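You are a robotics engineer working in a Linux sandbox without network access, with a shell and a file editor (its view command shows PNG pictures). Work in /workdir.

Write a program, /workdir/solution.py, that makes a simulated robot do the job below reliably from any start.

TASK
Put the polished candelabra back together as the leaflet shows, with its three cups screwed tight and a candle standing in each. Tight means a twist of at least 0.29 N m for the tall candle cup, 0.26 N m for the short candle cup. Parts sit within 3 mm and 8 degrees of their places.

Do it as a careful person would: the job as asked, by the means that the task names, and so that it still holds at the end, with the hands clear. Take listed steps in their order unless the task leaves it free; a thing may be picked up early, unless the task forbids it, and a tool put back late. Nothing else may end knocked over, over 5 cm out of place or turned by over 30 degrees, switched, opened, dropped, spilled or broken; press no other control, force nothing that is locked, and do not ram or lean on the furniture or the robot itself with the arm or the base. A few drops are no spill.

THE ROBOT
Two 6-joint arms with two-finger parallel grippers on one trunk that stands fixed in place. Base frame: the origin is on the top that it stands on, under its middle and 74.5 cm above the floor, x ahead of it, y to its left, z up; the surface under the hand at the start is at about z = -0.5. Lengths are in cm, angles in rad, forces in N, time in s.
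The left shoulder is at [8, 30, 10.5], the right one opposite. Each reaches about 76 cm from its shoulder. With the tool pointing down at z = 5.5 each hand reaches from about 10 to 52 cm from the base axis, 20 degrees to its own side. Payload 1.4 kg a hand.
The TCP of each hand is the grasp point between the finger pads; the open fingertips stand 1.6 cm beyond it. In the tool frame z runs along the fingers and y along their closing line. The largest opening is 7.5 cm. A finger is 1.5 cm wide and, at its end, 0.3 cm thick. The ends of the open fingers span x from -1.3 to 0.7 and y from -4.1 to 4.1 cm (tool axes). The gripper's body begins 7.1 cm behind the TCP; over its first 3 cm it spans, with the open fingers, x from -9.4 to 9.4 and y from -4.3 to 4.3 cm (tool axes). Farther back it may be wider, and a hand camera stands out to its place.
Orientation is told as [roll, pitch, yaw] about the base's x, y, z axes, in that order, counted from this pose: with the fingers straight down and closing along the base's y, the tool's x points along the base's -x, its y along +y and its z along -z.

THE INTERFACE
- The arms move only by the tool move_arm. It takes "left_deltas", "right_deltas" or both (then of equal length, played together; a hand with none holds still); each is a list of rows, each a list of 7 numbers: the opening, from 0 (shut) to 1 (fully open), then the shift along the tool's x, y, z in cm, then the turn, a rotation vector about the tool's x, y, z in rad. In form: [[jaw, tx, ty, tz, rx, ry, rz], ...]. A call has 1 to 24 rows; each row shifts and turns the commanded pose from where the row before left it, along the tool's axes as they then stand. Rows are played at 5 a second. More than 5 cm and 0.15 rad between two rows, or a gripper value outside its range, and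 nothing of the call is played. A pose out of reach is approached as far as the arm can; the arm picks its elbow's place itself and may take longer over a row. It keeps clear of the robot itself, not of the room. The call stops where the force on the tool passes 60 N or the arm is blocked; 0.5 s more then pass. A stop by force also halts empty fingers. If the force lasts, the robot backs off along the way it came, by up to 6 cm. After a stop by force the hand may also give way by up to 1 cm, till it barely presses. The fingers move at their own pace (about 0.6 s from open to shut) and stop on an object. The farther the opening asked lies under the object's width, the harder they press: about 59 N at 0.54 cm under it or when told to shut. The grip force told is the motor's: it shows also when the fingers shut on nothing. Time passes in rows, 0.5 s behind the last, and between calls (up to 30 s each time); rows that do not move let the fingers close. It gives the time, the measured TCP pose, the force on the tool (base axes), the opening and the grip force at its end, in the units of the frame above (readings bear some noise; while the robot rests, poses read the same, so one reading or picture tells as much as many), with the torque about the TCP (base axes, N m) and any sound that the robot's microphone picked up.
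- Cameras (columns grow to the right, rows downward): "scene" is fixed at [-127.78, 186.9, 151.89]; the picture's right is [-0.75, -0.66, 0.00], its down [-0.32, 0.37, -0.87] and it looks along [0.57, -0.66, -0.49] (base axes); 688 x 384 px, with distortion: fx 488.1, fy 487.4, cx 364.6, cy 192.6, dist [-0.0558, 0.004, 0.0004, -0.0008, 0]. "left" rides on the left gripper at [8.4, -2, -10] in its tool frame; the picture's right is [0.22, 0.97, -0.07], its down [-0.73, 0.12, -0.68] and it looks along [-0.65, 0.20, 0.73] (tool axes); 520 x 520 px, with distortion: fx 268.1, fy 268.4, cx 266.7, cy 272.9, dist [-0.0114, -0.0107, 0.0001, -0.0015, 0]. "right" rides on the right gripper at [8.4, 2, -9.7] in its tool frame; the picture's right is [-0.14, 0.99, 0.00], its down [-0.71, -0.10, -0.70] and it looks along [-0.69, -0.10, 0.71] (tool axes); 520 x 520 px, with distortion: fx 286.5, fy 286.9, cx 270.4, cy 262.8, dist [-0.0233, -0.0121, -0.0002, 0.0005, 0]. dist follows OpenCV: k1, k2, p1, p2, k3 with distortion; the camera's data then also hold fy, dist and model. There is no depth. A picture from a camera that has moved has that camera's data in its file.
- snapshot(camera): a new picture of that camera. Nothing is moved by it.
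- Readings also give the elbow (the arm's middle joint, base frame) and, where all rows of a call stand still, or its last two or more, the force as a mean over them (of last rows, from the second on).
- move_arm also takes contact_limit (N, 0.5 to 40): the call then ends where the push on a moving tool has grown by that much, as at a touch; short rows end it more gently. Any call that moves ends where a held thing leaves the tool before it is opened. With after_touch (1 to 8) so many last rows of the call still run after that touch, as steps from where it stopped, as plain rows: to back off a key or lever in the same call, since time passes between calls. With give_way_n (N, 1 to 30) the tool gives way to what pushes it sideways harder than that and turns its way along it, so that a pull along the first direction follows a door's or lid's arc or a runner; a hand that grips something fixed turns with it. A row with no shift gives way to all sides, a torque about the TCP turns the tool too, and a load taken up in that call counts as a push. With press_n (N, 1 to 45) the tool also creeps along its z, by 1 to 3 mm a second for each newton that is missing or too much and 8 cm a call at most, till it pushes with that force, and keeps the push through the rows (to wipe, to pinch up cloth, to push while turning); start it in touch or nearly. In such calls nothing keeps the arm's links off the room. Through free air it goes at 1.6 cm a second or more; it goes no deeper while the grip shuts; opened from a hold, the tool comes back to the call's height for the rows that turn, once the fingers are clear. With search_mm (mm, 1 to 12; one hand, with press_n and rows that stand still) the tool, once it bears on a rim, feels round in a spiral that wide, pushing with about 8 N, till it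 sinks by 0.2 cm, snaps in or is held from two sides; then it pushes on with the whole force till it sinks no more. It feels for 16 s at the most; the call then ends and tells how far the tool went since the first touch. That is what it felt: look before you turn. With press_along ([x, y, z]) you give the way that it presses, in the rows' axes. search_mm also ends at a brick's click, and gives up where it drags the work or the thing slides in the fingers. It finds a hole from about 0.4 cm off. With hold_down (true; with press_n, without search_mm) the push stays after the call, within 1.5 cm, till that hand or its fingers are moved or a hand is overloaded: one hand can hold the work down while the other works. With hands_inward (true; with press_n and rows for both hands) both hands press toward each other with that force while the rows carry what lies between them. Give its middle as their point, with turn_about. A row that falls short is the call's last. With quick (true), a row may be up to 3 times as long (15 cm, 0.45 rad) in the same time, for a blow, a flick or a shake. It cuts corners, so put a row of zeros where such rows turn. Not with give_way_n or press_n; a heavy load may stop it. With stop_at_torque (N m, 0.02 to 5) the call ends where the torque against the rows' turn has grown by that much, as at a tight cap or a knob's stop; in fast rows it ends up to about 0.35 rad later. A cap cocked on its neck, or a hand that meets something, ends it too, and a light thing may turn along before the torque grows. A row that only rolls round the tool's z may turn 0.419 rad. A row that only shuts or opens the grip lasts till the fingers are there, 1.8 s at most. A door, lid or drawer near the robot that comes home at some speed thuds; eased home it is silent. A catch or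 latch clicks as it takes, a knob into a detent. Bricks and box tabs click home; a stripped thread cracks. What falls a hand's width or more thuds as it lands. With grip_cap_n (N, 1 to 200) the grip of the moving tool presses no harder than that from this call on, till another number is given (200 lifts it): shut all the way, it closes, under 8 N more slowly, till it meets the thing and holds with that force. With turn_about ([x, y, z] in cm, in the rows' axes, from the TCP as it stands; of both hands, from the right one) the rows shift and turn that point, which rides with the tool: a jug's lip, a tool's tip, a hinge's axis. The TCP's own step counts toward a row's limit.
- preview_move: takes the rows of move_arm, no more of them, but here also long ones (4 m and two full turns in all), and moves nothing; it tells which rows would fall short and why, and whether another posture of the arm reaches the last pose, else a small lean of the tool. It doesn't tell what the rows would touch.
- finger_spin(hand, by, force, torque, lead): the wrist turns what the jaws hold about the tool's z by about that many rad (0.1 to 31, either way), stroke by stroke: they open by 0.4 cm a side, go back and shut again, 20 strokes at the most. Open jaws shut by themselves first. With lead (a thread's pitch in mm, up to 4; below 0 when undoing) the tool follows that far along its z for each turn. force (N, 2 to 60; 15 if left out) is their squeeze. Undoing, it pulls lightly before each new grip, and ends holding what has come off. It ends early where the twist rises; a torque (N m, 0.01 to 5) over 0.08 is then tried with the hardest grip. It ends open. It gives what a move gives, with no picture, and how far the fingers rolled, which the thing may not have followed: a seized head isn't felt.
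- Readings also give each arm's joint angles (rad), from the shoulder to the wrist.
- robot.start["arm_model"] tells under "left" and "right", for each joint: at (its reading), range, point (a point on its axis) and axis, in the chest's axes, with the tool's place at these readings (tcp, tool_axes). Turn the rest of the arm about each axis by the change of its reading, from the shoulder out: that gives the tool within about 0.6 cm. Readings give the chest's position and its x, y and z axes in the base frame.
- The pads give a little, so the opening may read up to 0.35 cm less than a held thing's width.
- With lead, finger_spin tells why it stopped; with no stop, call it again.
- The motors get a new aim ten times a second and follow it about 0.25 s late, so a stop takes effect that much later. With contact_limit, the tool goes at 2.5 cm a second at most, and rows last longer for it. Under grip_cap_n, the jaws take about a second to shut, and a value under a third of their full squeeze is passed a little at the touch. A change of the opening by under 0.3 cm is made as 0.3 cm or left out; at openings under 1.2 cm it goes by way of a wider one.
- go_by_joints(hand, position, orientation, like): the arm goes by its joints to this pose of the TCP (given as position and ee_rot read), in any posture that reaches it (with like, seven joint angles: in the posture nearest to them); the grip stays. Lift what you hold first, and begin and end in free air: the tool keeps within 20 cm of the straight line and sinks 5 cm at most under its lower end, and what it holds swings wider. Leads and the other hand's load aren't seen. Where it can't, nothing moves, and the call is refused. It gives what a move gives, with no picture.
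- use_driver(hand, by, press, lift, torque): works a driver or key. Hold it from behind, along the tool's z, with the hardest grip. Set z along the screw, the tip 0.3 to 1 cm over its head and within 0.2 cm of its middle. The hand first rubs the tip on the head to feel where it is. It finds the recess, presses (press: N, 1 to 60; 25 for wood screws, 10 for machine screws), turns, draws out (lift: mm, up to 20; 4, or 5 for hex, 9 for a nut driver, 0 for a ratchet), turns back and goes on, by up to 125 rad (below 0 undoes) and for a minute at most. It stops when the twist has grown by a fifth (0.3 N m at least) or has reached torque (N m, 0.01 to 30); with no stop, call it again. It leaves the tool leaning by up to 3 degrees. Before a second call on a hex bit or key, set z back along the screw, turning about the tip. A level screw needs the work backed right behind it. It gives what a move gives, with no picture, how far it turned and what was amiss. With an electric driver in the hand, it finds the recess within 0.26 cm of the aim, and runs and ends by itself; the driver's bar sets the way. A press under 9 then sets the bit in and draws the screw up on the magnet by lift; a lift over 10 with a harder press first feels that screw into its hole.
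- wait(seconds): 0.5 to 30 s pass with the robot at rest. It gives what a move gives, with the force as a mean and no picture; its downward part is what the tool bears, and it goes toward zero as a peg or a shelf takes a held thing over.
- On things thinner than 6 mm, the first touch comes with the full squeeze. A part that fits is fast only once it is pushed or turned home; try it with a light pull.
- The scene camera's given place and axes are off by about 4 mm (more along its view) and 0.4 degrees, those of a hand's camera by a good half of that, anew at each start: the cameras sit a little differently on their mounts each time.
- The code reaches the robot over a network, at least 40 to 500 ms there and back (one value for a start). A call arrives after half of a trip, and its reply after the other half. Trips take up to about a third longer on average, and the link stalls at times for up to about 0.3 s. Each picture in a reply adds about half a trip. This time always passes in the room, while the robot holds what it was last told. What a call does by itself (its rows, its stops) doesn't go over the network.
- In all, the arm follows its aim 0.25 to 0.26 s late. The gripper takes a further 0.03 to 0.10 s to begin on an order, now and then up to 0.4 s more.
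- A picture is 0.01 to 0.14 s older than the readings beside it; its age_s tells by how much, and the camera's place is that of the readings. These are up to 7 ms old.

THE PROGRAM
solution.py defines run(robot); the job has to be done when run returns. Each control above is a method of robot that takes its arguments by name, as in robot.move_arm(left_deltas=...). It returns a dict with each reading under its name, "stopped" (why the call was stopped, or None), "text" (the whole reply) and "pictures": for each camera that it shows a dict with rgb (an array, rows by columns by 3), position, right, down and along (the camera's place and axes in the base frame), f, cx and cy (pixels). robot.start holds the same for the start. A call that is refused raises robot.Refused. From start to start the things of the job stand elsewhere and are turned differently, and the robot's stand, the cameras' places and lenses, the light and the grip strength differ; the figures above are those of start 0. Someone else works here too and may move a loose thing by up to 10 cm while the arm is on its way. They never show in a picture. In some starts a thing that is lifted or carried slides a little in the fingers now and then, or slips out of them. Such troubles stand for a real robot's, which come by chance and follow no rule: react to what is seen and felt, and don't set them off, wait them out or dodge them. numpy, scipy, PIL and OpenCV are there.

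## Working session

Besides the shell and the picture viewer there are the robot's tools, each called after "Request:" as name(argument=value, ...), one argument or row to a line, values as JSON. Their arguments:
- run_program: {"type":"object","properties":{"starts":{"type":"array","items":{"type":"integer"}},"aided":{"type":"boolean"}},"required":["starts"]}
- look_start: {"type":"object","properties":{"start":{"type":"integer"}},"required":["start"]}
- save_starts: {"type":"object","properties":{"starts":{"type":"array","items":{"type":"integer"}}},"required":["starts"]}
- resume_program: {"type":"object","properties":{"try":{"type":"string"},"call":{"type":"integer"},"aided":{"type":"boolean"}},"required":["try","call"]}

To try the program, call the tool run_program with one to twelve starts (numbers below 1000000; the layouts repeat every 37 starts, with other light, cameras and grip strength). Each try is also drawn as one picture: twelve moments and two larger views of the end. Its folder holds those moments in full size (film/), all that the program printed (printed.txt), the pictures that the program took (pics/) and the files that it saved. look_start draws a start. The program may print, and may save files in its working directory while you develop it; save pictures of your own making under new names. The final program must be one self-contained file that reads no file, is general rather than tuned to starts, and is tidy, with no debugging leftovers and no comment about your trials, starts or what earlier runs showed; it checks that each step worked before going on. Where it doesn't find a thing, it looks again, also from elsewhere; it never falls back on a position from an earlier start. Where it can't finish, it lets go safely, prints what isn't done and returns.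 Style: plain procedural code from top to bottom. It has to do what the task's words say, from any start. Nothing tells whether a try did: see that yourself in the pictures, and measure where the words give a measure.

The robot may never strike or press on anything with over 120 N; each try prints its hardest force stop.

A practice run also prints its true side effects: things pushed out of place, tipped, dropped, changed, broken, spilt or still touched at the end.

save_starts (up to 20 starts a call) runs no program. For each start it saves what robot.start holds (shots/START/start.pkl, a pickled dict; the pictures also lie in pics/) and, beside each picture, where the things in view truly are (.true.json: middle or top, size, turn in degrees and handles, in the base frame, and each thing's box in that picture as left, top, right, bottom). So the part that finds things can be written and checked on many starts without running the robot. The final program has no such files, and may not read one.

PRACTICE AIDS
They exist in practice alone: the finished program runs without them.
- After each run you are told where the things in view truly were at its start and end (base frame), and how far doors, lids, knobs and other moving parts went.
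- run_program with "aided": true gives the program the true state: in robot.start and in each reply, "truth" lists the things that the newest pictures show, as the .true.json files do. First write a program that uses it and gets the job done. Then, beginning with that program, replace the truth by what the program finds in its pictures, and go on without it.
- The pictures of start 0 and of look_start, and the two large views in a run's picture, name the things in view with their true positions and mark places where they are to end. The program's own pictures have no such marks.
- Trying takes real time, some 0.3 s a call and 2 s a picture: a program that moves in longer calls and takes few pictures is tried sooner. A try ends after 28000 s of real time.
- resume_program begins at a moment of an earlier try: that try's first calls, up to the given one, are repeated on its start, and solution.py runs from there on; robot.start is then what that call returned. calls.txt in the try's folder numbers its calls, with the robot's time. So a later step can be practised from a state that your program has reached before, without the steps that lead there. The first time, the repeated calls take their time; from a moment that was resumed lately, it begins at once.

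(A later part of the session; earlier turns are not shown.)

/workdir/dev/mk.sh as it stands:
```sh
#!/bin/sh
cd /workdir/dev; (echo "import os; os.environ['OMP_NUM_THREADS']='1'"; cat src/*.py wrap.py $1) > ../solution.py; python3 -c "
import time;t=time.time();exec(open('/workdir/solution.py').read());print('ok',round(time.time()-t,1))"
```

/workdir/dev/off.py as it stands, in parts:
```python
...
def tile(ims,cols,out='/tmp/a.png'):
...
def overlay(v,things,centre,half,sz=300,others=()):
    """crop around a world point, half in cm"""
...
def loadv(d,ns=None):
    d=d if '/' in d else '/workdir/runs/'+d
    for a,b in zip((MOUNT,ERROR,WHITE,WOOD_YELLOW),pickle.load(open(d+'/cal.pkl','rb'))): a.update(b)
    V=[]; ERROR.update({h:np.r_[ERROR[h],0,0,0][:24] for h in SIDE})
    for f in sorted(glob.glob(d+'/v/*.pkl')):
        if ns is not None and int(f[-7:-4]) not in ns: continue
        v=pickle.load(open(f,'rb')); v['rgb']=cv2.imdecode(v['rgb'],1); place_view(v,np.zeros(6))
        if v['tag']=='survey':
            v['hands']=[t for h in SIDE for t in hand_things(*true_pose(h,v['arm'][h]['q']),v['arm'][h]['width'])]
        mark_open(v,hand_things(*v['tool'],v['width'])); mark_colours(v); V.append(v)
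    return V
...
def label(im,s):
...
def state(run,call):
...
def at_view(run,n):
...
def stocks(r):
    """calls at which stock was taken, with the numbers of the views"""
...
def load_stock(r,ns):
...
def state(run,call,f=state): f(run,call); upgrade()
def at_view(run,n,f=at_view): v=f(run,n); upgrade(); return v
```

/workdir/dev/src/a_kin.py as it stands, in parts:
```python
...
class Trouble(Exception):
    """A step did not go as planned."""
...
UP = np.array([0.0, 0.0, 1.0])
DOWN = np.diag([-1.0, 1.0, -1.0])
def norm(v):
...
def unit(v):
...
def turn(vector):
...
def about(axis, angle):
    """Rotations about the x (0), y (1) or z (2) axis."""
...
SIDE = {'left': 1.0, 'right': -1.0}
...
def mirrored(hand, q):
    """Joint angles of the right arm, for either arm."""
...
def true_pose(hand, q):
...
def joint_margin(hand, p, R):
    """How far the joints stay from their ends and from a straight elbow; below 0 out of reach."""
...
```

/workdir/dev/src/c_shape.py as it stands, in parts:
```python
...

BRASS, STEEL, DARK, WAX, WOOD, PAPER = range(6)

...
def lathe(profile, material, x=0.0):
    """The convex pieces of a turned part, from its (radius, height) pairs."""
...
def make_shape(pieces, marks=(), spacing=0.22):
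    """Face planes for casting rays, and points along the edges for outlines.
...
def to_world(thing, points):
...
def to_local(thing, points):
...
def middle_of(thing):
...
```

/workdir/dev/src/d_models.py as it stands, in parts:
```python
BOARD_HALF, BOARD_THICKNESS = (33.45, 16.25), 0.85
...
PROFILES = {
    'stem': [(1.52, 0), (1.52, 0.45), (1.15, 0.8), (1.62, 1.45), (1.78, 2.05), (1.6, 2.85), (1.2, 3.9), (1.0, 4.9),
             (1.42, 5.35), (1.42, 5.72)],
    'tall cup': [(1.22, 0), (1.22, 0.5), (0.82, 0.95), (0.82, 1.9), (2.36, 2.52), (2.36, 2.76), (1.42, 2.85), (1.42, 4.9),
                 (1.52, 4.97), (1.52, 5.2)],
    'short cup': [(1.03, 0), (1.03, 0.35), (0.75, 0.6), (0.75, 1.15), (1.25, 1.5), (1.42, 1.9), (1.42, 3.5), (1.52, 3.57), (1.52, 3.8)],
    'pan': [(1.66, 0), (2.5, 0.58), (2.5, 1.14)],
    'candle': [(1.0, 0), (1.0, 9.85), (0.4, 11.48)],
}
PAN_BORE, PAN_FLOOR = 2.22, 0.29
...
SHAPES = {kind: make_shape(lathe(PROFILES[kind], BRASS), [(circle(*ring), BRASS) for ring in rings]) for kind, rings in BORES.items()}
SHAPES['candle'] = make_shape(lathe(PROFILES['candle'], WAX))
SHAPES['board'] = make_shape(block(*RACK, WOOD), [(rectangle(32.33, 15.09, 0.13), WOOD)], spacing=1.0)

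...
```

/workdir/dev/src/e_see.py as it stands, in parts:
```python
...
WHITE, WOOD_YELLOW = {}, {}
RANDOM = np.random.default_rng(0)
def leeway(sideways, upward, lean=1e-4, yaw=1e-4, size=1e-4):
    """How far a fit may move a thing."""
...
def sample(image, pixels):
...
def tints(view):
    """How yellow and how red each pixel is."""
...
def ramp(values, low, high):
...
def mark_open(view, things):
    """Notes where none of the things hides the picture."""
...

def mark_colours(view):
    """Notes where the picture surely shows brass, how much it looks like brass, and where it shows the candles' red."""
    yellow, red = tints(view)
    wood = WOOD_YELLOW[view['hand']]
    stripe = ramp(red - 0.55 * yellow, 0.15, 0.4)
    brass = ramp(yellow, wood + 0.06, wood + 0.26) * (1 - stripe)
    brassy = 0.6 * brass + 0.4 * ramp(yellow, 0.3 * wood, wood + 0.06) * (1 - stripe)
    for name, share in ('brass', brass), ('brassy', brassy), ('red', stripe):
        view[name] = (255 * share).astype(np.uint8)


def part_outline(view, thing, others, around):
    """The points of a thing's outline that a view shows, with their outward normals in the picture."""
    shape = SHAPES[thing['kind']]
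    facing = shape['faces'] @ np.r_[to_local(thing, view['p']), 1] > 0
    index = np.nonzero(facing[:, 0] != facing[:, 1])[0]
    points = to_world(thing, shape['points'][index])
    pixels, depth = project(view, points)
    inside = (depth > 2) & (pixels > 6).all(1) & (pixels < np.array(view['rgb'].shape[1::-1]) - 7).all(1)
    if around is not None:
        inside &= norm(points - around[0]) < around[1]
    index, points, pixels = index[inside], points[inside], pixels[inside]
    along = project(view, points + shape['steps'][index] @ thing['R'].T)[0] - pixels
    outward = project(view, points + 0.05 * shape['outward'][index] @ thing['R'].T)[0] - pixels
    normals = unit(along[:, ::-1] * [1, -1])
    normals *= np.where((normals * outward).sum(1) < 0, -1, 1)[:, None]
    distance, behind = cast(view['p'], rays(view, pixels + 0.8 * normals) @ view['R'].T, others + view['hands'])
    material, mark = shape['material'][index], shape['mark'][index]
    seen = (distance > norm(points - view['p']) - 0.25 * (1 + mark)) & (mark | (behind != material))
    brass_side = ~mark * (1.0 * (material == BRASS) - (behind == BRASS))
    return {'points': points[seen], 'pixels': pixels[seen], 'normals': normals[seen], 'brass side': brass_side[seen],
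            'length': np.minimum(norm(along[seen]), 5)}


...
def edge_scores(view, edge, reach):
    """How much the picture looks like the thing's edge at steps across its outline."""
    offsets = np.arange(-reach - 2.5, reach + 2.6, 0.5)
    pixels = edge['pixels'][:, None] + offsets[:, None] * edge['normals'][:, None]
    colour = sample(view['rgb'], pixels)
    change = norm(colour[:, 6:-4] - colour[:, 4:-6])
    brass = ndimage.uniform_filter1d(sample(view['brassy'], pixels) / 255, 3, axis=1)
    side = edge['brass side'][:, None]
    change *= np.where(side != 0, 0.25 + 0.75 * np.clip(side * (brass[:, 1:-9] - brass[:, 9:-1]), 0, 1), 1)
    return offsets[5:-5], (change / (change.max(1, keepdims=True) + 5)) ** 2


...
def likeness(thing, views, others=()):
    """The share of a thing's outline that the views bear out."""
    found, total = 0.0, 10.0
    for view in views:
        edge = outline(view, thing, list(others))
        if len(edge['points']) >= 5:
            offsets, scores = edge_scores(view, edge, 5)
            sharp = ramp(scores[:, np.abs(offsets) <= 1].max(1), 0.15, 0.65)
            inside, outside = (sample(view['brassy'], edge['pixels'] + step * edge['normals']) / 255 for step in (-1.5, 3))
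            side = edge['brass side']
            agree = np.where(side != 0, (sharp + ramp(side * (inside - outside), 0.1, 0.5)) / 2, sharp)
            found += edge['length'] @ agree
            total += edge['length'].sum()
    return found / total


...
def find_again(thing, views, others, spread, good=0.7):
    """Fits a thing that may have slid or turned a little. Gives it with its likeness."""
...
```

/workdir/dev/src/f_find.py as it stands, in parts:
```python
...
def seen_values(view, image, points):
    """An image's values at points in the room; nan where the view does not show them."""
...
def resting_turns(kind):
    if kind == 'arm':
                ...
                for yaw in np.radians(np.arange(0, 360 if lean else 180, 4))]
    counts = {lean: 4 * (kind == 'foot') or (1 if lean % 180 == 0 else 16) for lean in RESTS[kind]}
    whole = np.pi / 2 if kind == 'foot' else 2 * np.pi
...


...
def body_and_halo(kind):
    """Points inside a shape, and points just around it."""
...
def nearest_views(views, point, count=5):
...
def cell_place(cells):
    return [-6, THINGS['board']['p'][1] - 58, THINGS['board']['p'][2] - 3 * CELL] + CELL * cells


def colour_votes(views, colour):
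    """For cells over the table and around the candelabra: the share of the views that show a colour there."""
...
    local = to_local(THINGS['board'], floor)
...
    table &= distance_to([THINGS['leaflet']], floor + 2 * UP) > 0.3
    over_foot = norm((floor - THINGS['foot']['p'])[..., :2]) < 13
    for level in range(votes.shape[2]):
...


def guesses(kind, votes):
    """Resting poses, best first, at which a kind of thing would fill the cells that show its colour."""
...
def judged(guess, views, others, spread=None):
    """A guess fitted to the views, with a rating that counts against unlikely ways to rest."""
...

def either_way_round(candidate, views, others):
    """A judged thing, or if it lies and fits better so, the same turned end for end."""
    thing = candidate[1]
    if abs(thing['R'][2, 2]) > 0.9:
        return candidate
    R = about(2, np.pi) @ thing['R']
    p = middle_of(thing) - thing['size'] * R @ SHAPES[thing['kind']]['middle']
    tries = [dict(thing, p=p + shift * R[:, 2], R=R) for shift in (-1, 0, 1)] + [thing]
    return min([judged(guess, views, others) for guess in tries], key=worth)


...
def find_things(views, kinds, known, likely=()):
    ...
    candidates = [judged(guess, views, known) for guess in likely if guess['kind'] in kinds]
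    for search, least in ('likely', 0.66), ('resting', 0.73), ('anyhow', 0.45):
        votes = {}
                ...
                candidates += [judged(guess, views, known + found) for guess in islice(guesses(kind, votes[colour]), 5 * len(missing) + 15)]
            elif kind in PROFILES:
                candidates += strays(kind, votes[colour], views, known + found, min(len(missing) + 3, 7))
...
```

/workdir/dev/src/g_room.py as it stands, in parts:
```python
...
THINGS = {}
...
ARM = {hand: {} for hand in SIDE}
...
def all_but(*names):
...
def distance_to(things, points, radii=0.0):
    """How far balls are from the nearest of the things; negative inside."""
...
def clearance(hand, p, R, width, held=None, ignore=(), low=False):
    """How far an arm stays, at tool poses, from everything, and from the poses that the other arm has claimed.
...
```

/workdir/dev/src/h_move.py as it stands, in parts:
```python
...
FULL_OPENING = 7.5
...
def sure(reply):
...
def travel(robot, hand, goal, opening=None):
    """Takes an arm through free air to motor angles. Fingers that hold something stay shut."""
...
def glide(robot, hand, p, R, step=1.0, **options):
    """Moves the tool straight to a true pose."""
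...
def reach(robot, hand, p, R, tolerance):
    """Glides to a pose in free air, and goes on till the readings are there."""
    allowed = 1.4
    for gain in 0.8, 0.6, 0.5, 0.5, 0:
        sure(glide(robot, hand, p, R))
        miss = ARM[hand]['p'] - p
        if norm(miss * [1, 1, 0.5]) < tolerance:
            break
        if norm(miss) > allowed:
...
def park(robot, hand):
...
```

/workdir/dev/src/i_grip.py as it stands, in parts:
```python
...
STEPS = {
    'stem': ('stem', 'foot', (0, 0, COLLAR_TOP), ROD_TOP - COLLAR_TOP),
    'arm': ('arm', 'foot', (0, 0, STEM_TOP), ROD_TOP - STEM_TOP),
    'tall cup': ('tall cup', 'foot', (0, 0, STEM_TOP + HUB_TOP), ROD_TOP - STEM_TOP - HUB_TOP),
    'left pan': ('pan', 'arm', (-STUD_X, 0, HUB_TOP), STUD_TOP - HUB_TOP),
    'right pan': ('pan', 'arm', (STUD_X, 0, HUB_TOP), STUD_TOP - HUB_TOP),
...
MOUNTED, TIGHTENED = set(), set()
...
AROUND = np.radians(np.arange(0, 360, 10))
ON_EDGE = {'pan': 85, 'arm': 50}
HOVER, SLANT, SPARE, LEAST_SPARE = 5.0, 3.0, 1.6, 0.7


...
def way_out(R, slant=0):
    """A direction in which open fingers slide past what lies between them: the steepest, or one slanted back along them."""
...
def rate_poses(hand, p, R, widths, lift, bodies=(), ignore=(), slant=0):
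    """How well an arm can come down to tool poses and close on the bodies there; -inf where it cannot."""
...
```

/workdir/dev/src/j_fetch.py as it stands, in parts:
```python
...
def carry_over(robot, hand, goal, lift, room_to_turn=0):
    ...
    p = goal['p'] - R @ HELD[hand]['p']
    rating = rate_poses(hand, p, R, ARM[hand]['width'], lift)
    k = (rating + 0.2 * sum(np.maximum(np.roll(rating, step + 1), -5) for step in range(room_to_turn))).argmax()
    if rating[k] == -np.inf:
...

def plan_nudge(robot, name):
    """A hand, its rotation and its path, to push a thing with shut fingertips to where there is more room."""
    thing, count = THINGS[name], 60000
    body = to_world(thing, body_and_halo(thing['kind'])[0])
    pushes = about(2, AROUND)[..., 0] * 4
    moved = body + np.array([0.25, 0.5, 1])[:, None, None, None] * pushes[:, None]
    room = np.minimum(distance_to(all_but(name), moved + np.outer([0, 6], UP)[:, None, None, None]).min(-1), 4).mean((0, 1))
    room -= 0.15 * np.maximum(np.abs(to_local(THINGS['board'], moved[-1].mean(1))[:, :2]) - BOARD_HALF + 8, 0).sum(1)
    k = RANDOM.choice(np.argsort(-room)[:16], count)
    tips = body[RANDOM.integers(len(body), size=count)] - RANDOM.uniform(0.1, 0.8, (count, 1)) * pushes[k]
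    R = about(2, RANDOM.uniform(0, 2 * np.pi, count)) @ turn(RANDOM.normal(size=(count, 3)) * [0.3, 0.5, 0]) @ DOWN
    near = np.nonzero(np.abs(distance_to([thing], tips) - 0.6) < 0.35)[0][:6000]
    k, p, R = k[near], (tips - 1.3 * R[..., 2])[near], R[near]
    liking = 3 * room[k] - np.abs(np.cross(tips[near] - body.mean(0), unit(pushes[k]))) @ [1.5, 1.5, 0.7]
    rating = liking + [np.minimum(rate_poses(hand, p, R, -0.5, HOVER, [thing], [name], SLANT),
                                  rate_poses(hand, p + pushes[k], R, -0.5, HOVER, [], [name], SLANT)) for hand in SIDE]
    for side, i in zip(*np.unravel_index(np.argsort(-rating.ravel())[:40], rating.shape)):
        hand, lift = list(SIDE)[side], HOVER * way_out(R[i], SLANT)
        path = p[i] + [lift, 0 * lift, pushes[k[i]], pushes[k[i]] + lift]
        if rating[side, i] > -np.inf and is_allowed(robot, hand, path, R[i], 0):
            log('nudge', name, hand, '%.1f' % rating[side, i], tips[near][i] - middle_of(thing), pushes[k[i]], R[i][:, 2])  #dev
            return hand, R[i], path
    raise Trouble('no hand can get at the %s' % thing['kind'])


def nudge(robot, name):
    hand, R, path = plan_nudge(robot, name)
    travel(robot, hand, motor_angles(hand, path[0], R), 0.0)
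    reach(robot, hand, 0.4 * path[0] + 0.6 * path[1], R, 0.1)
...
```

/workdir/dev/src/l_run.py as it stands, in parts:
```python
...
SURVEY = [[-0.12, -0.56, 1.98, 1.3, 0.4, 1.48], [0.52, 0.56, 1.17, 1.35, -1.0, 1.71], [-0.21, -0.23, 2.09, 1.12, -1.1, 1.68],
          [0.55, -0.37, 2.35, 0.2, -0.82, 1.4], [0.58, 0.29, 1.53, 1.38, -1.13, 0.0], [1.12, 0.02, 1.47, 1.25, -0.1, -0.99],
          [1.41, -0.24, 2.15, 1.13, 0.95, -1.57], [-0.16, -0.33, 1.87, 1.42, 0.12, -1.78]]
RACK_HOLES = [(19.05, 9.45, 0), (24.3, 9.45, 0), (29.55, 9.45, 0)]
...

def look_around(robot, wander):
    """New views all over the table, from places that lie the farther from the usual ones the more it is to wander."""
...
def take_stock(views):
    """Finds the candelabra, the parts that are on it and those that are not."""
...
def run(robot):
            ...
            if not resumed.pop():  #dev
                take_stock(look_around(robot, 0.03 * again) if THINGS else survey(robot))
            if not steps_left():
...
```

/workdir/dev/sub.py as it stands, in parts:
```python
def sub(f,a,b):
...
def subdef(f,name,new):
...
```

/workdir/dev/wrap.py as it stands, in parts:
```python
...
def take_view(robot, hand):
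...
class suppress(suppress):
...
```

```bash
cd /workdir/dev; cat > /tmp/e.py <<'E'
exec(open('/workdir/dev/sub.py').read())
sub('c_shape.py','BRASS, STEEL, DARK, WAX, WOOD, PAPER = range(6)','BRASS, RED, STEEL, DARK, WAX, WOOD, PAPER = range(7)')
sub('d_models.py',"""    'candle': [(1.0, 0), (1.0, 9.85), (0.4, 11.48)],
""","")
sub('d_models.py',"""SHAPES['candle'] = make_shape(lathe(PROFILES['candle'], WAX))
""","""BANDS = [0, 2.85, 3.82, 4.9, 5.88, 7.02, 7.97, 8.95, 9.85]
SHAPES['candle'] = make_shape([lathe([(1, BANDS[k]), (1, BANDS[k + 1])], RED if k % 2 else WAX)[0] for k in range(8)]
                              + lathe([(1, 9.85), (0.4, 11.48)], WAX))
""")
sub('f_find.py',"elif kind in PROFILES:","elif kind not in ('arm', 'foot'):")
subdef('e_see.py','mark_colours','''def mark_colours(view):
    """Notes where the picture surely shows brass, and how much it looks like brass and like the candles' red."""
    yellow, red = tints(view)
    wood = WOOD_YELLOW[view['hand']]
    band = ramp(red - 0.55 * yellow, 0.15, 0.4)
    brass = ramp(yellow, wood + 0.06, wood + 0.26) * (1 - band)
    brassy = 0.6 * brass + 0.4 * ramp(yellow, 0.3 * wood, wood + 0.06) * (1 - band)
    for name, share in ('brass', brass), ('red', band), ('hues', np.dstack([brassy, band])):
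        view[name] = (255 * share).astype(np.uint8)
''')
sub('e_see.py',"""    brass_side = ~mark * (1.0 * (material == BRASS) - (behind == BRASS))
""","""    contrast = ~mark[:, None] * (1.0 * np.equal.outer(material, [BRASS, RED]) - np.equal.outer(behind, [BRASS, RED]))
    contrast /= np.maximum(np.abs(contrast).sum(1, keepdims=True), 1)
""")
sub('e_see.py',"'brass side': brass_side[seen]","'contrast': contrast[seen]")
sub('e_see.py','''with their outward normals in the picture."""''','''with their outward normals and the contrast in hue across them."""''')
sub('e_see.py',"""    brass = ndimage.uniform_filter1d(sample(view['brassy'], pixels) / 255, 3, axis=1)
    side = edge['brass side'][:, None]
    change *= np.where(side != 0, 0.25 + 0.75 * np.clip(side * (brass[:, 1:-9] - brass[:, 9:-1]), 0, 1), 1)
""","""    hue = ndimage.uniform_filter1d((sample(view['hues'], pixels) / 255 * edge['contrast'][:, None]).sum(2), 3, axis=1)
    change *= np.where(edge['contrast'].any(1)[:, None], 0.25 + 0.75 * np.clip(hue[:, 1:-9] - hue[:, 9:-1], 0, 1), 1)
""")
sub('e_see.py',"""            inside, outside = (sample(view['brassy'], edge['pixels'] + step * edge['normals']) / 255 for step in (-1.5, 3))
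            side = edge['brass side']
            agree = np.where(side != 0, (sharp + ramp(side * (inside - outside), 0.1, 0.5)) / 2, sharp)
""","""            inside, outside = (sample(view['hues'], edge['pixels'] + step * edge['normals']) / 255 for step in (-1.5, 3))
            contrast = ramp((edge['contrast'] * (inside - outside)).sum(1), 0.1, 0.5)
            agree = np.where(edge['contrast'].any(1), (sharp + contrast) / 2, sharp)
""")
sub('h_move.py',"""        sure(glide(robot, hand, p, R))
        miss = ARM[hand]['p'] - p
        if norm(miss * [1, 1, 0.5]) < tolerance:
""","""        reply = glide(robot, hand, p, R)
        sure(reply)
        miss, touching = ARM[hand]['p'] - p, norm(reply[hand + '_ft_force']) > 14
        if norm(miss * [1, 1, 0.5]) < tolerance + 0.3 * touching:
""")
sub('h_move.py','''"""Glides to a pose in free air, and goes on till the readings are there."""''','''"""Glides to a pose, and goes on till the readings are there or the hand touches something just short of it."""''')
sub('j_fetch.py',"""    rating = rate_poses(hand, p, R, ARM[hand]['width'], lift)
""","""    rating = np.max([rate_poses(hand, p + short * UP, R, ARM[hand]['width'], lift - short) - 9 * short for short in (0, 0.6, 1.5)], 0)
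""")
E
python3 /tmp/e.py; cat > /tmp/q.py <<'E'
exec(open('/workdir/dev/off.py').read())
_e=either_way_round
def either_way_round(c,V,o):
    r=_e(c,V,o); t=r[1]
    if t['kind']=='candle' and abs(t['R'][2,2])<.9:
        R = about(2, np.pi) @ t['R']; p = middle_of(t) - t['size'] * R @ SHAPES['candle']['middle']
        print('   first %.2f best %.2f flipped'%(c[0],r[0]),np.array([judged(dict(t,p=p+s*R[:,2],R=R),V,o)[0] for s in (-1.2,0,1)]))
    return r
log=lambda *a:0
for r in '025_start37005','026_start37000':
  S=stocks(r)
  for c in [k for k in S if k>1000 and k!=1079][:12 if '025' in r else 3]:
    V,T=load_stock(r,S[c]); t0=time.time(); how=[]
    log=lambda *a:how.append(a[1] if a[0]=='STOCK' else a[2]) if a[0]=='STOCK' or (a[0]=='seat' and 'candle' in a[1]) else 0
    take_stock(V)
    print(c,'%.0fs'%(time.time()-t0),how,[((x['c']-middle_of(t)).round(1).tolist(),x['tilt']) for n,t in THINGS.items() if t['kind']=='candle' and n not in MOUNTED for x in T if x['kind']=='candle' and x['tilt']>5 and norm(x['c']-middle_of(t))<3])
E
OMP_NUM_THREADS=1 python3 /tmp/q.py | sed "s/candle //g; s/'//g"
```

```text
   first 0.91 best 0.91 flipped [0.78 0.78 0.79]
1024 4s [[likely 0.84, likely 0.78, resting 0.91]] [([-0.1, 0.1, -0.1], 90)]
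   first 0.96 best 0.95 flipped [0.77 0.86 0.85]
1162 4s [[likely 0.77, likely 0.73, resting 0.95]] [([-0.0, -0.1, -0.2], 90)]
   first 0.66 best 0.83 flipped [0.   0.71 0.67]
1271 11s [0.79, [likely 0.83, anyhow 0.83]] [([-0.2, -0.1, -0.1], 90)]
   first 0.79 best 0.95 flipped [0.79 0.77 0.78]
1388 4s [0.75, [likely 0.83, resting 0.95]] [([0.1, -0.0, -0.2], 90)]
   first 0.69 best 0.69 flipped [0.66 0.58 0.54]
1549 13s [0.81, 0.80, [anyhow 0.69]] [([-0.2, -0.0, -0.1], 90)]
1632 9s [0.42, 0.77, 0.80, [anyhow 0.69]] []
1964 11s [0.84, 0.81, []] []
2048 9s [0.23, 0.76, 0.79, [anyhow 0.60]] [([-0.2, -0.3, 1.2], 164)]
   first 0.49 best 0.20 flipped [-0.69 -0.7  -0.62]
2103 7s [0.70, 0.82, [anyhow 0.20]] [([-0.8, 2.2, -1.4], 164)]
2147 8s [0.72, 0.70, []] []
1030 8s [[likely 0.70, likely 0.68, anyhow 0.73]] []
1138 10s [0.79, [likely 0.76]] []
1223 10s [0.80, 0.79, []] []
```

```bash
cd /workdir/dev; cat > /tmp/q2.py <<'E'
exec(open('/workdir/dev/off.py').read())
log=lambda *a:0; ims=[]
for r,c,n in ('025_start37005',1549,'right candle'),('026_start37000',1030,'left candle'):
    S=stocks(r); V,T=load_stock(r,S[c]); take_stock(V); t=THINGS[n]; o=all_but(n)
    print(t['R'][:,2],[(x['c'],x['tilt']) for x in T if x['kind']=='candle'],middle_of(t))
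    for v in nearest_views(V,middle_of(t)):
        im=overlay(v,[t],middle_of(t),7.5,260,o); ims.append(label(im,'%d %.2f'%(v['n'],likeness(t,[v],o))))
tile(ims,5)
E
OMP_NUM_THREADS=1 python3 /tmp/q2.py
```

```text
[-0.09  1.    0.02] [(array([35.54,  1.43, 18.36]), 0), (array([35.05, -7.06, 19.46]), 0), (array([ 52.44, -33.76,   0.56]), 90)] [ 52.67 -33.75   0.61]
[ 0. -0.  1.] [(array([ 41.21, -16.01,   6.06]), 0), (array([ 40.98, -21.21,   6.06]), 0), (array([ 40.76, -26.42,   6.06]), 0)] [ 41.12 -16.05   6.19]
```

View /tmp/a.png

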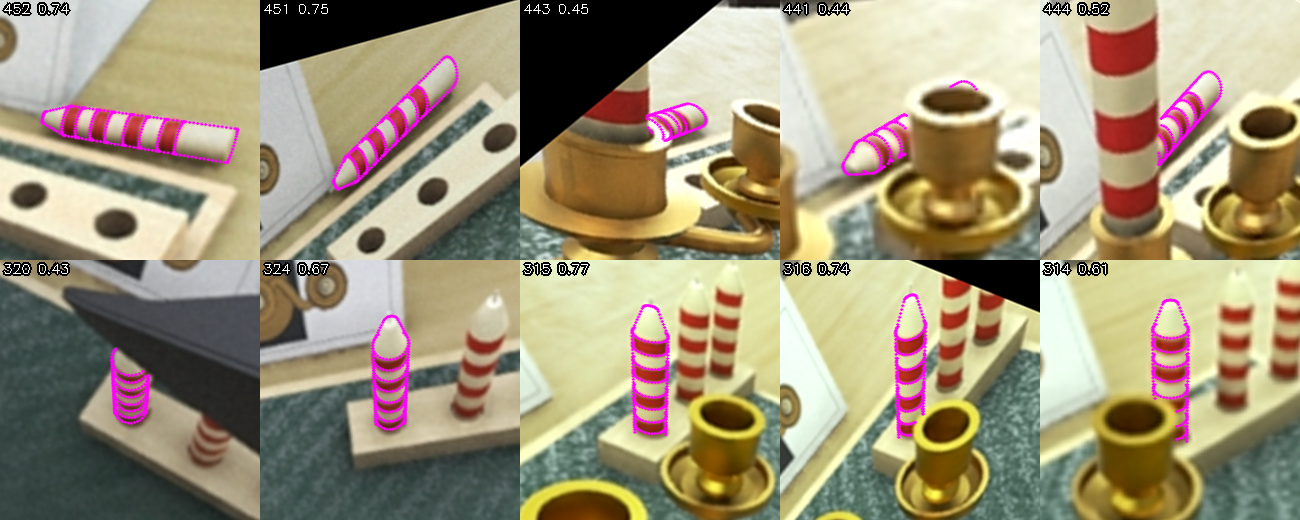

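```bash
cd /workdir/dev; cat > /tmp/q2.py <<'E'
exec(open('/workdir/dev/off.py').read())
import re
log=lambda *a:0; E=[]
r='025_start37005'; S=stocks(r)
for c,n in (1024,'left candle'),(1162,'left candle'),(1388,'middle candle'):
    V,T=load_stock(r,S[c]); take_stock(V); t=THINGS[n]
    for v in nearest_views(V,middle_of(t)):
        z=np.arange(.6,10.5,.02); d=unit(to_local(t,v['p'])*[1,1,0]); s=seen_values(v,v['rgb'][...,1].copy(),to_world(t,d+z[:,None]*UP))
        if np.isnan(s).any(): continue
        b=s>(np.percentile(s,15)+np.percentile(s,75))/2; e=z[1:][b[1:]!=b[:-1]]
        if len(e)==8: E.append(e)
print(len(E),np.median(E,0))
P=[];A=[];H=[];K=[]
for r in ['021_start%d'%k for k in range(12)]+['022_start%d'%k for k in (12,13,14)]+['026_start37000']:
    S=stocks(r)
    for c in list(S)[:1]+list(S)[1:][-1:]:
        if len(S[c])<10: continue
        V,T=load_stock(r,S[c]); b=THINGS['board']
        for h in RACK_HOLES:
            g=dict(b,kind='candle',p=to_world(b,h)); k=judged(g,V,[t for t in all_but() if t['kind']!='candle'])[0]
            (P if any(x['kind']=='candle' and norm(x['c']-middle_of(g))<1.5 for x in T) else A).append(k)
    for m in list(re.finditer(r'pick look (\w+ candle) (\d+)',open('/workdir/runs/%s/log.txt'%r).read()))[:4]:
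        v=at_view(r,int(m[2])); K.append(find_again(THINGS[m[1]],[v],all_but(m[1]),leeway(.5,.05,.01,.15))[1])
print(np.sort(P)[:12],np.median(P),'absent',np.sort(A)[-8:],'pick',np.sort(K)[:10],np.median(K))
E
OMP_NUM_THREADS=1 python3 /tmp/q2.py
```

```text
7 [2.8  3.78 4.92 5.88 7.   7.98 8.9  9.9 ]
[0.63 0.65 0.66 0.67 0.67 0.67 0.68 0.69 0.69 0.69 0.69 0.69] 0.729539263912985 absent [0.18 0.19 0.2  0.21 0.22 0.23 0.24 0.24] pick [0.72 0.74 0.8  0.81 0.82 0.83 0.83 0.83 0.86 0.86] 0.8745128591778855
```

```bash
cd /workdir/dev; cat > /tmp/e.py <<'E'
exec(open('/workdir/dev/sub.py').read())
sub('d_models.py','[0, 2.85, 3.82, 4.9, 5.88, 7.02, 7.97, 8.95, 9.85]','[0, 2.8, 3.8, 4.9, 5.88, 7.02, 7.97, 8.93, 9.85]')
sub('f_find.py',"('likely', 0.66)","('likely', 0.6)")
subdef('f_find.py','either_way_round','''def either_way_round(candidate, views, others):
    """A judged thing, or if it lies and fits better so, the same moved lengthwise or turned end for end."""
    thing = candidate[1]
    if abs(thing['R'][2, 2]) > 0.9:
        return candidate
    tries = [dict(thing, R=R, p=middle_of(thing) + R @ (shift * UP - thing['size'] * SHAPES[thing['kind']]['middle']))
             for R in (thing['R'], about(2, np.pi) @ thing['R']) for shift in range(-2, 3)]
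    return min([candidate] + [judged(guess, views, others) for guess in tries], key=worth)
''')
sub('f_find.py',"(1 if lean % 180 == 0 else 16)","(1 if lean % 180 == 0 else 32 if kind == 'candle' else 16)")
sub('f_find.py',"THINGS['board']['p'][1] - 58,","THINGS['board']['p'][1] - 74,")
sub('f_find.py',"""    votes = np.zeros((200, 290, 52), np.float32)
    floor = cell_place(np.moveaxis(np.mgrid[:200, :290, :1], 0, -1))[:, :, 0]
    local = to_local(THINGS['board'], floor)
    table = (floor[..., 0] > 5) & (local[..., 0] > -47) & (local[..., 0] < 43) & (local[..., 1] < 28)
    table &= distance_to([THINGS['leaflet']], floor + 2 * UP) > 0.3
""","""    votes = np.zeros((205, 330, 52), np.float32)
    floor = cell_place(np.moveaxis(np.mgrid[:205, :330, :1], 0, -1))[:, :, 0]
    table = (floor[..., 0] > 5) & (floor[..., 0] < 66) & (np.abs(to_local(THINGS['board'], floor)[..., 0] - 8) < 55)
    table &= distance_to([THINGS['leaflet'], THINGS['fence']], floor + 2 * UP) > 0.3
""")
subdef('l_run.py','look_around','''def look_around(robot, again):
    """New views all over the table. The more often it has to look again, the more they differ and the farther out they go."""
    views = []
    for hand in SIDE:
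        for usual in mirrored(hand, SURVEY + [[q[0] - 0.7, *q[1:]] for q in SURVEY if again > 1]):
            q = usual + RANDOM.normal(size=(12, 6)) * np.linspace(0.03 * again, 0.2, 12)[:, None]
            p, R = true_pose(hand, q)
            free = (clearance(hand, p, R, FULL_OPENING) > 3) & (joint_margin(hand, p, R) > 0.03) & (p[:, 2] > 10)
            with suppress(NoWay):
                if free.any():
                    travel(robot, hand, q[free.argmax()], FULL_OPENING)
                    views.append(take_view(robot, hand))
        park(robot, hand)
    return views
''')
sub('l_run.py','look_around(robot, 0.03 * again)','look_around(robot, again)')
subdef('j_fetch.py','plan_nudge','''def plan_nudge(robot, name):
    """A hand, its rotation and its path, to push a thing with shut fingertips to where there is more room."""
    thing, count, plans = THINGS[name], 30000, []
    body = to_world(thing, body_and_halo(thing['kind'])[0])
    pushes = 4 * about(2, AROUND)[..., 0]
    room = sum(np.minimum(distance_to(all_but(name), body + share * pushes[:, None] + height * UP).min(1), 4) / 2
               for share in (0.25, 0.5, 1) for height in (0, 6))
    room -= 0.5 * np.maximum(np.abs(to_local(THINGS['board'], body.mean(0) + pushes)[:, :2]) - BOARD_HALF + 8, 0).sum(1)
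    for hand in SIDE:
        turns = about(2, RANDOM.uniform(0, 2 * np.pi, 3000)) @ turn(RANDOM.normal(size=(3000, 3)) * [0.4, 0.7, 0]) @ DOWN
        over = rate_poses(hand, body.mean(0) + UP - 1.3 * turns[..., 2], turns, SHUT, HOVER, [], [name], SLANT)
        R, k = turns[RANDOM.choice(np.argsort(-over)[:60], count)], RANDOM.choice(np.argsort(-room)[:16], count)
        tips = RANDOM.choice(body, count) - RANDOM.uniform(0.1, 0.8, (count, 1)) * pushes[k]
        near = np.abs(distance_to([thing], tips) - 0.6) < 0.35
        tips, R, k = tips[near], R[near], k[near]
        p = tips - 1.3 * R[..., 2]
        rating = np.minimum(rate_poses(hand, p, R, SHUT, HOVER, [thing], [name], SLANT),
                            rate_poses(hand, p + pushes[k], R, SHUT, HOVER, [], [name], SLANT))
        rating += room[k] - np.abs(np.cross(tips - body.mean(0), unit(pushes[k]))) @ [1.5, 1.5, 0.7]
        for i in np.argsort(-rating)[:min(np.isfinite(rating).sum(), 30)]:
            lift, push = HOVER * way_out(R[i], SLANT), pushes[k[i]]
            plans.append((rating[i], hand, R[i], p[i] + [lift, 0 * lift, push, push + lift]))
    for _, hand, R, path in sorted(plans, key=lambda plan: -plan[0]):
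        if is_allowed(robot, hand, path, R, 0):
            log('nudge', name, hand, '%.1f' % _, path[1] + 1.3 * R[:, 2] - middle_of(thing), path[2] - path[1], R[:, 2])  #dev
            return hand, R, path
    raise Trouble('no hand can get at the %s' % thing['kind'])
''')
sub('i_grip.py',"HOVER, SLANT, SPARE, LEAST_SPARE = 5.0, 3.0, 1.6, 0.7\n","HOVER, SLANT, SPARE, LEAST_SPARE, SHUT = 5.0, 3.0, 1.6, 0.7, -0.5\n")
E
python3 /tmp/e.py; cat > /tmp/q2.py <<'E'
exec(open('/workdir/dev/off.py').read())
is_allowed=lambda *a:True
for c in 647,682,718:
    state('026_start37000',c); t=time.time()
    try: plan_nudge(None,'left cup')
    except Trouble as e: print(e)
    print(time.time()-t)
E
OMP_NUM_THREADS=1 python3 /tmp/q2.py; OMP_NUM_THREADS=1 python3 t7.py /tmp/a.png 021_start{0,1,2,3,4,5,6,7,8,9,10,11}:38 022_start12 022_start13 022_start14 2>&1 | cut -c1-150 | paste -sd' '
```

```text
nudge left cup left -6.0 [0.09 3.15 0.23] [ 1.37 -3.76  0.  ] [-0.61  0.06 -0.79]
2.133596420288086
0 38 16 19s ['short cup anyhow 0.89'] []  1 38 16 13s ['candle likely 0.67', 'candle likely 0.66', 'candle likely 0.63'] []  2 38 16 12s [] []  3 38 16 16s ['short cup anyhow 0.91'] []  4 38 16 17s ['short cup anyhow 0.93'] []  5 38 16 16s ['short cup anyhow 0.68'] []  6 38 16 13s [] []  7 38 16 21s ['tall cup anyhow 0.74'] []  8 38 16 14s ['candle likely 0.69'] []  !! short cup [16.17 19.8   0.84] t70 e0.3 l16 9 38 16 13s ['candle likely 0.69', 'candle likely 0.69', 'candle likely 0.67'] []  10 38 16 12s ['candle likely 0.69'] []  11 38 16 13s [] []  12 38 16 13s [] []  12 486 16 3s [] []  12 1094 15 2s [] []  13 38 16 17s ['candle likely 0.68', 'short cup anyhow 0.85'] []  13 1143 14 2s [] []  14 38 16 13s [] []  14 1065 15 2s [] []  ['232284', '149840']Traceback (most recent call last):
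  File "/tmp/q2.py", line 4, in <module>
    state('026_start37000',c); t=time.time()
    ~~~~~^^^^^^^^^^^^^^^^^^^^
  File "<string>", line 125, in state
  File "<string>", line 79, in state
FileNotFoundError: [Errno 2] No such file or directory: '/workdir/runs/026_start37000/state_682.pkl'
```

```bash
cd /workdir/dev; cat > /tmp/q2.py <<'E'
exec(open('/workdir/dev/off.py').read())
ims=[]
for r,kind in ('021_start0','short cup'),('021_start4','short cup'),('021_start7','tall cup'):
    V,T=load_stock(r,list(range(16))); known=all_but(*STEPS)
    for v in V: mark_open(v,v['hands']+known)
    votes=colour_votes(V,'brass'); im=cv2.cvtColor((votes[...,:19].max(2)*255).astype(np.uint8),cv2.COLOR_GRAY2BGR)
    G=list(islice(guesses(kind,votes),150))
    for x in T:
        if x['kind']==kind: print(r,x['c'],[(i,round(judged(g,V,known)[0],2)) for i,g in enumerate(G) if norm(middle_of(g)-x['c'])<2.5])
    ims.append(im[::-1,::-1])
tile(ims,3)
E
OMP_NUM_THREADS=1 python3 /tmp/q2.py | sed 's/np.float64//g'
```

```text
021_start0 [ 28.55 -32.83   0.92] [(5, (0.26)), (6, (0.51)), (7, (0.87)), (8, (0.87)), (9, (0.29)), (10, (0.33)), (11, (0.16)), (12, (0.2)), (13, (0.52))]
021_start0 [14.35 23.67  0.92] [(0, (0.21)), (1, (0.43)), (2, (0.4)), (3, (0.33)), (4, (0.33)), (14, (0.23)), (15, (0.14)), (16, (0.22)), (17, (0.35)), (18, (0.1)), (122, (0.34)), (124, (0.36)), (125, (0.34)), (144, (0.22)), (145, (0.22)), (146, (0.2)), (147, (0.17)), (148, (0.28))]
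021_start4 [20.64 38.27  1.75] [(5, (0.36)), (6, (0.48)), (7, (0.41)), (8, (0.37)), (9, (0.45)), (42, (0.38)), (43, (0.36)), (44, (0.3)), (45, (0.19)), (86, (0.31)), (87, (0.12)), (140, (0.24)), (141, (0.32)), (142, (0.24)), (143, (0.08))]
021_start4 [ 21.44 -21.43   1.75] [(0, (0.35)), (1, (0.91)), (2, (0.91)), (3, (0.51)), (4, (0.58)), (10, (0.03)), (25, (0.34)), (26, (0.34)), (27, (0.2))]
021_start7 [11.28 -4.14  1.21] [(9, (0.02)), (10, (0.15)), (11, (0.73)), (12, (0.46)), (13, (0.42)), (37, (0.09)), (38, (0.29)), (39, (0.26)), (40, (0.28)), (41, (0.27)), (141, (0.1)), (142, (0.11)), (143, (0.13)), (144, (0.08))]
```

View /tmp/a.png

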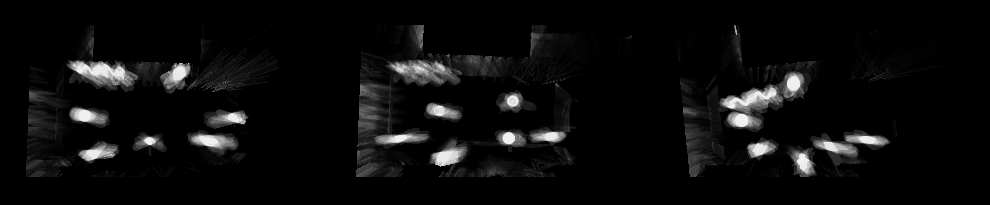

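```bash
cd /workdir/dev
./mk.sh main.py
```

```text
ok 0.5
```

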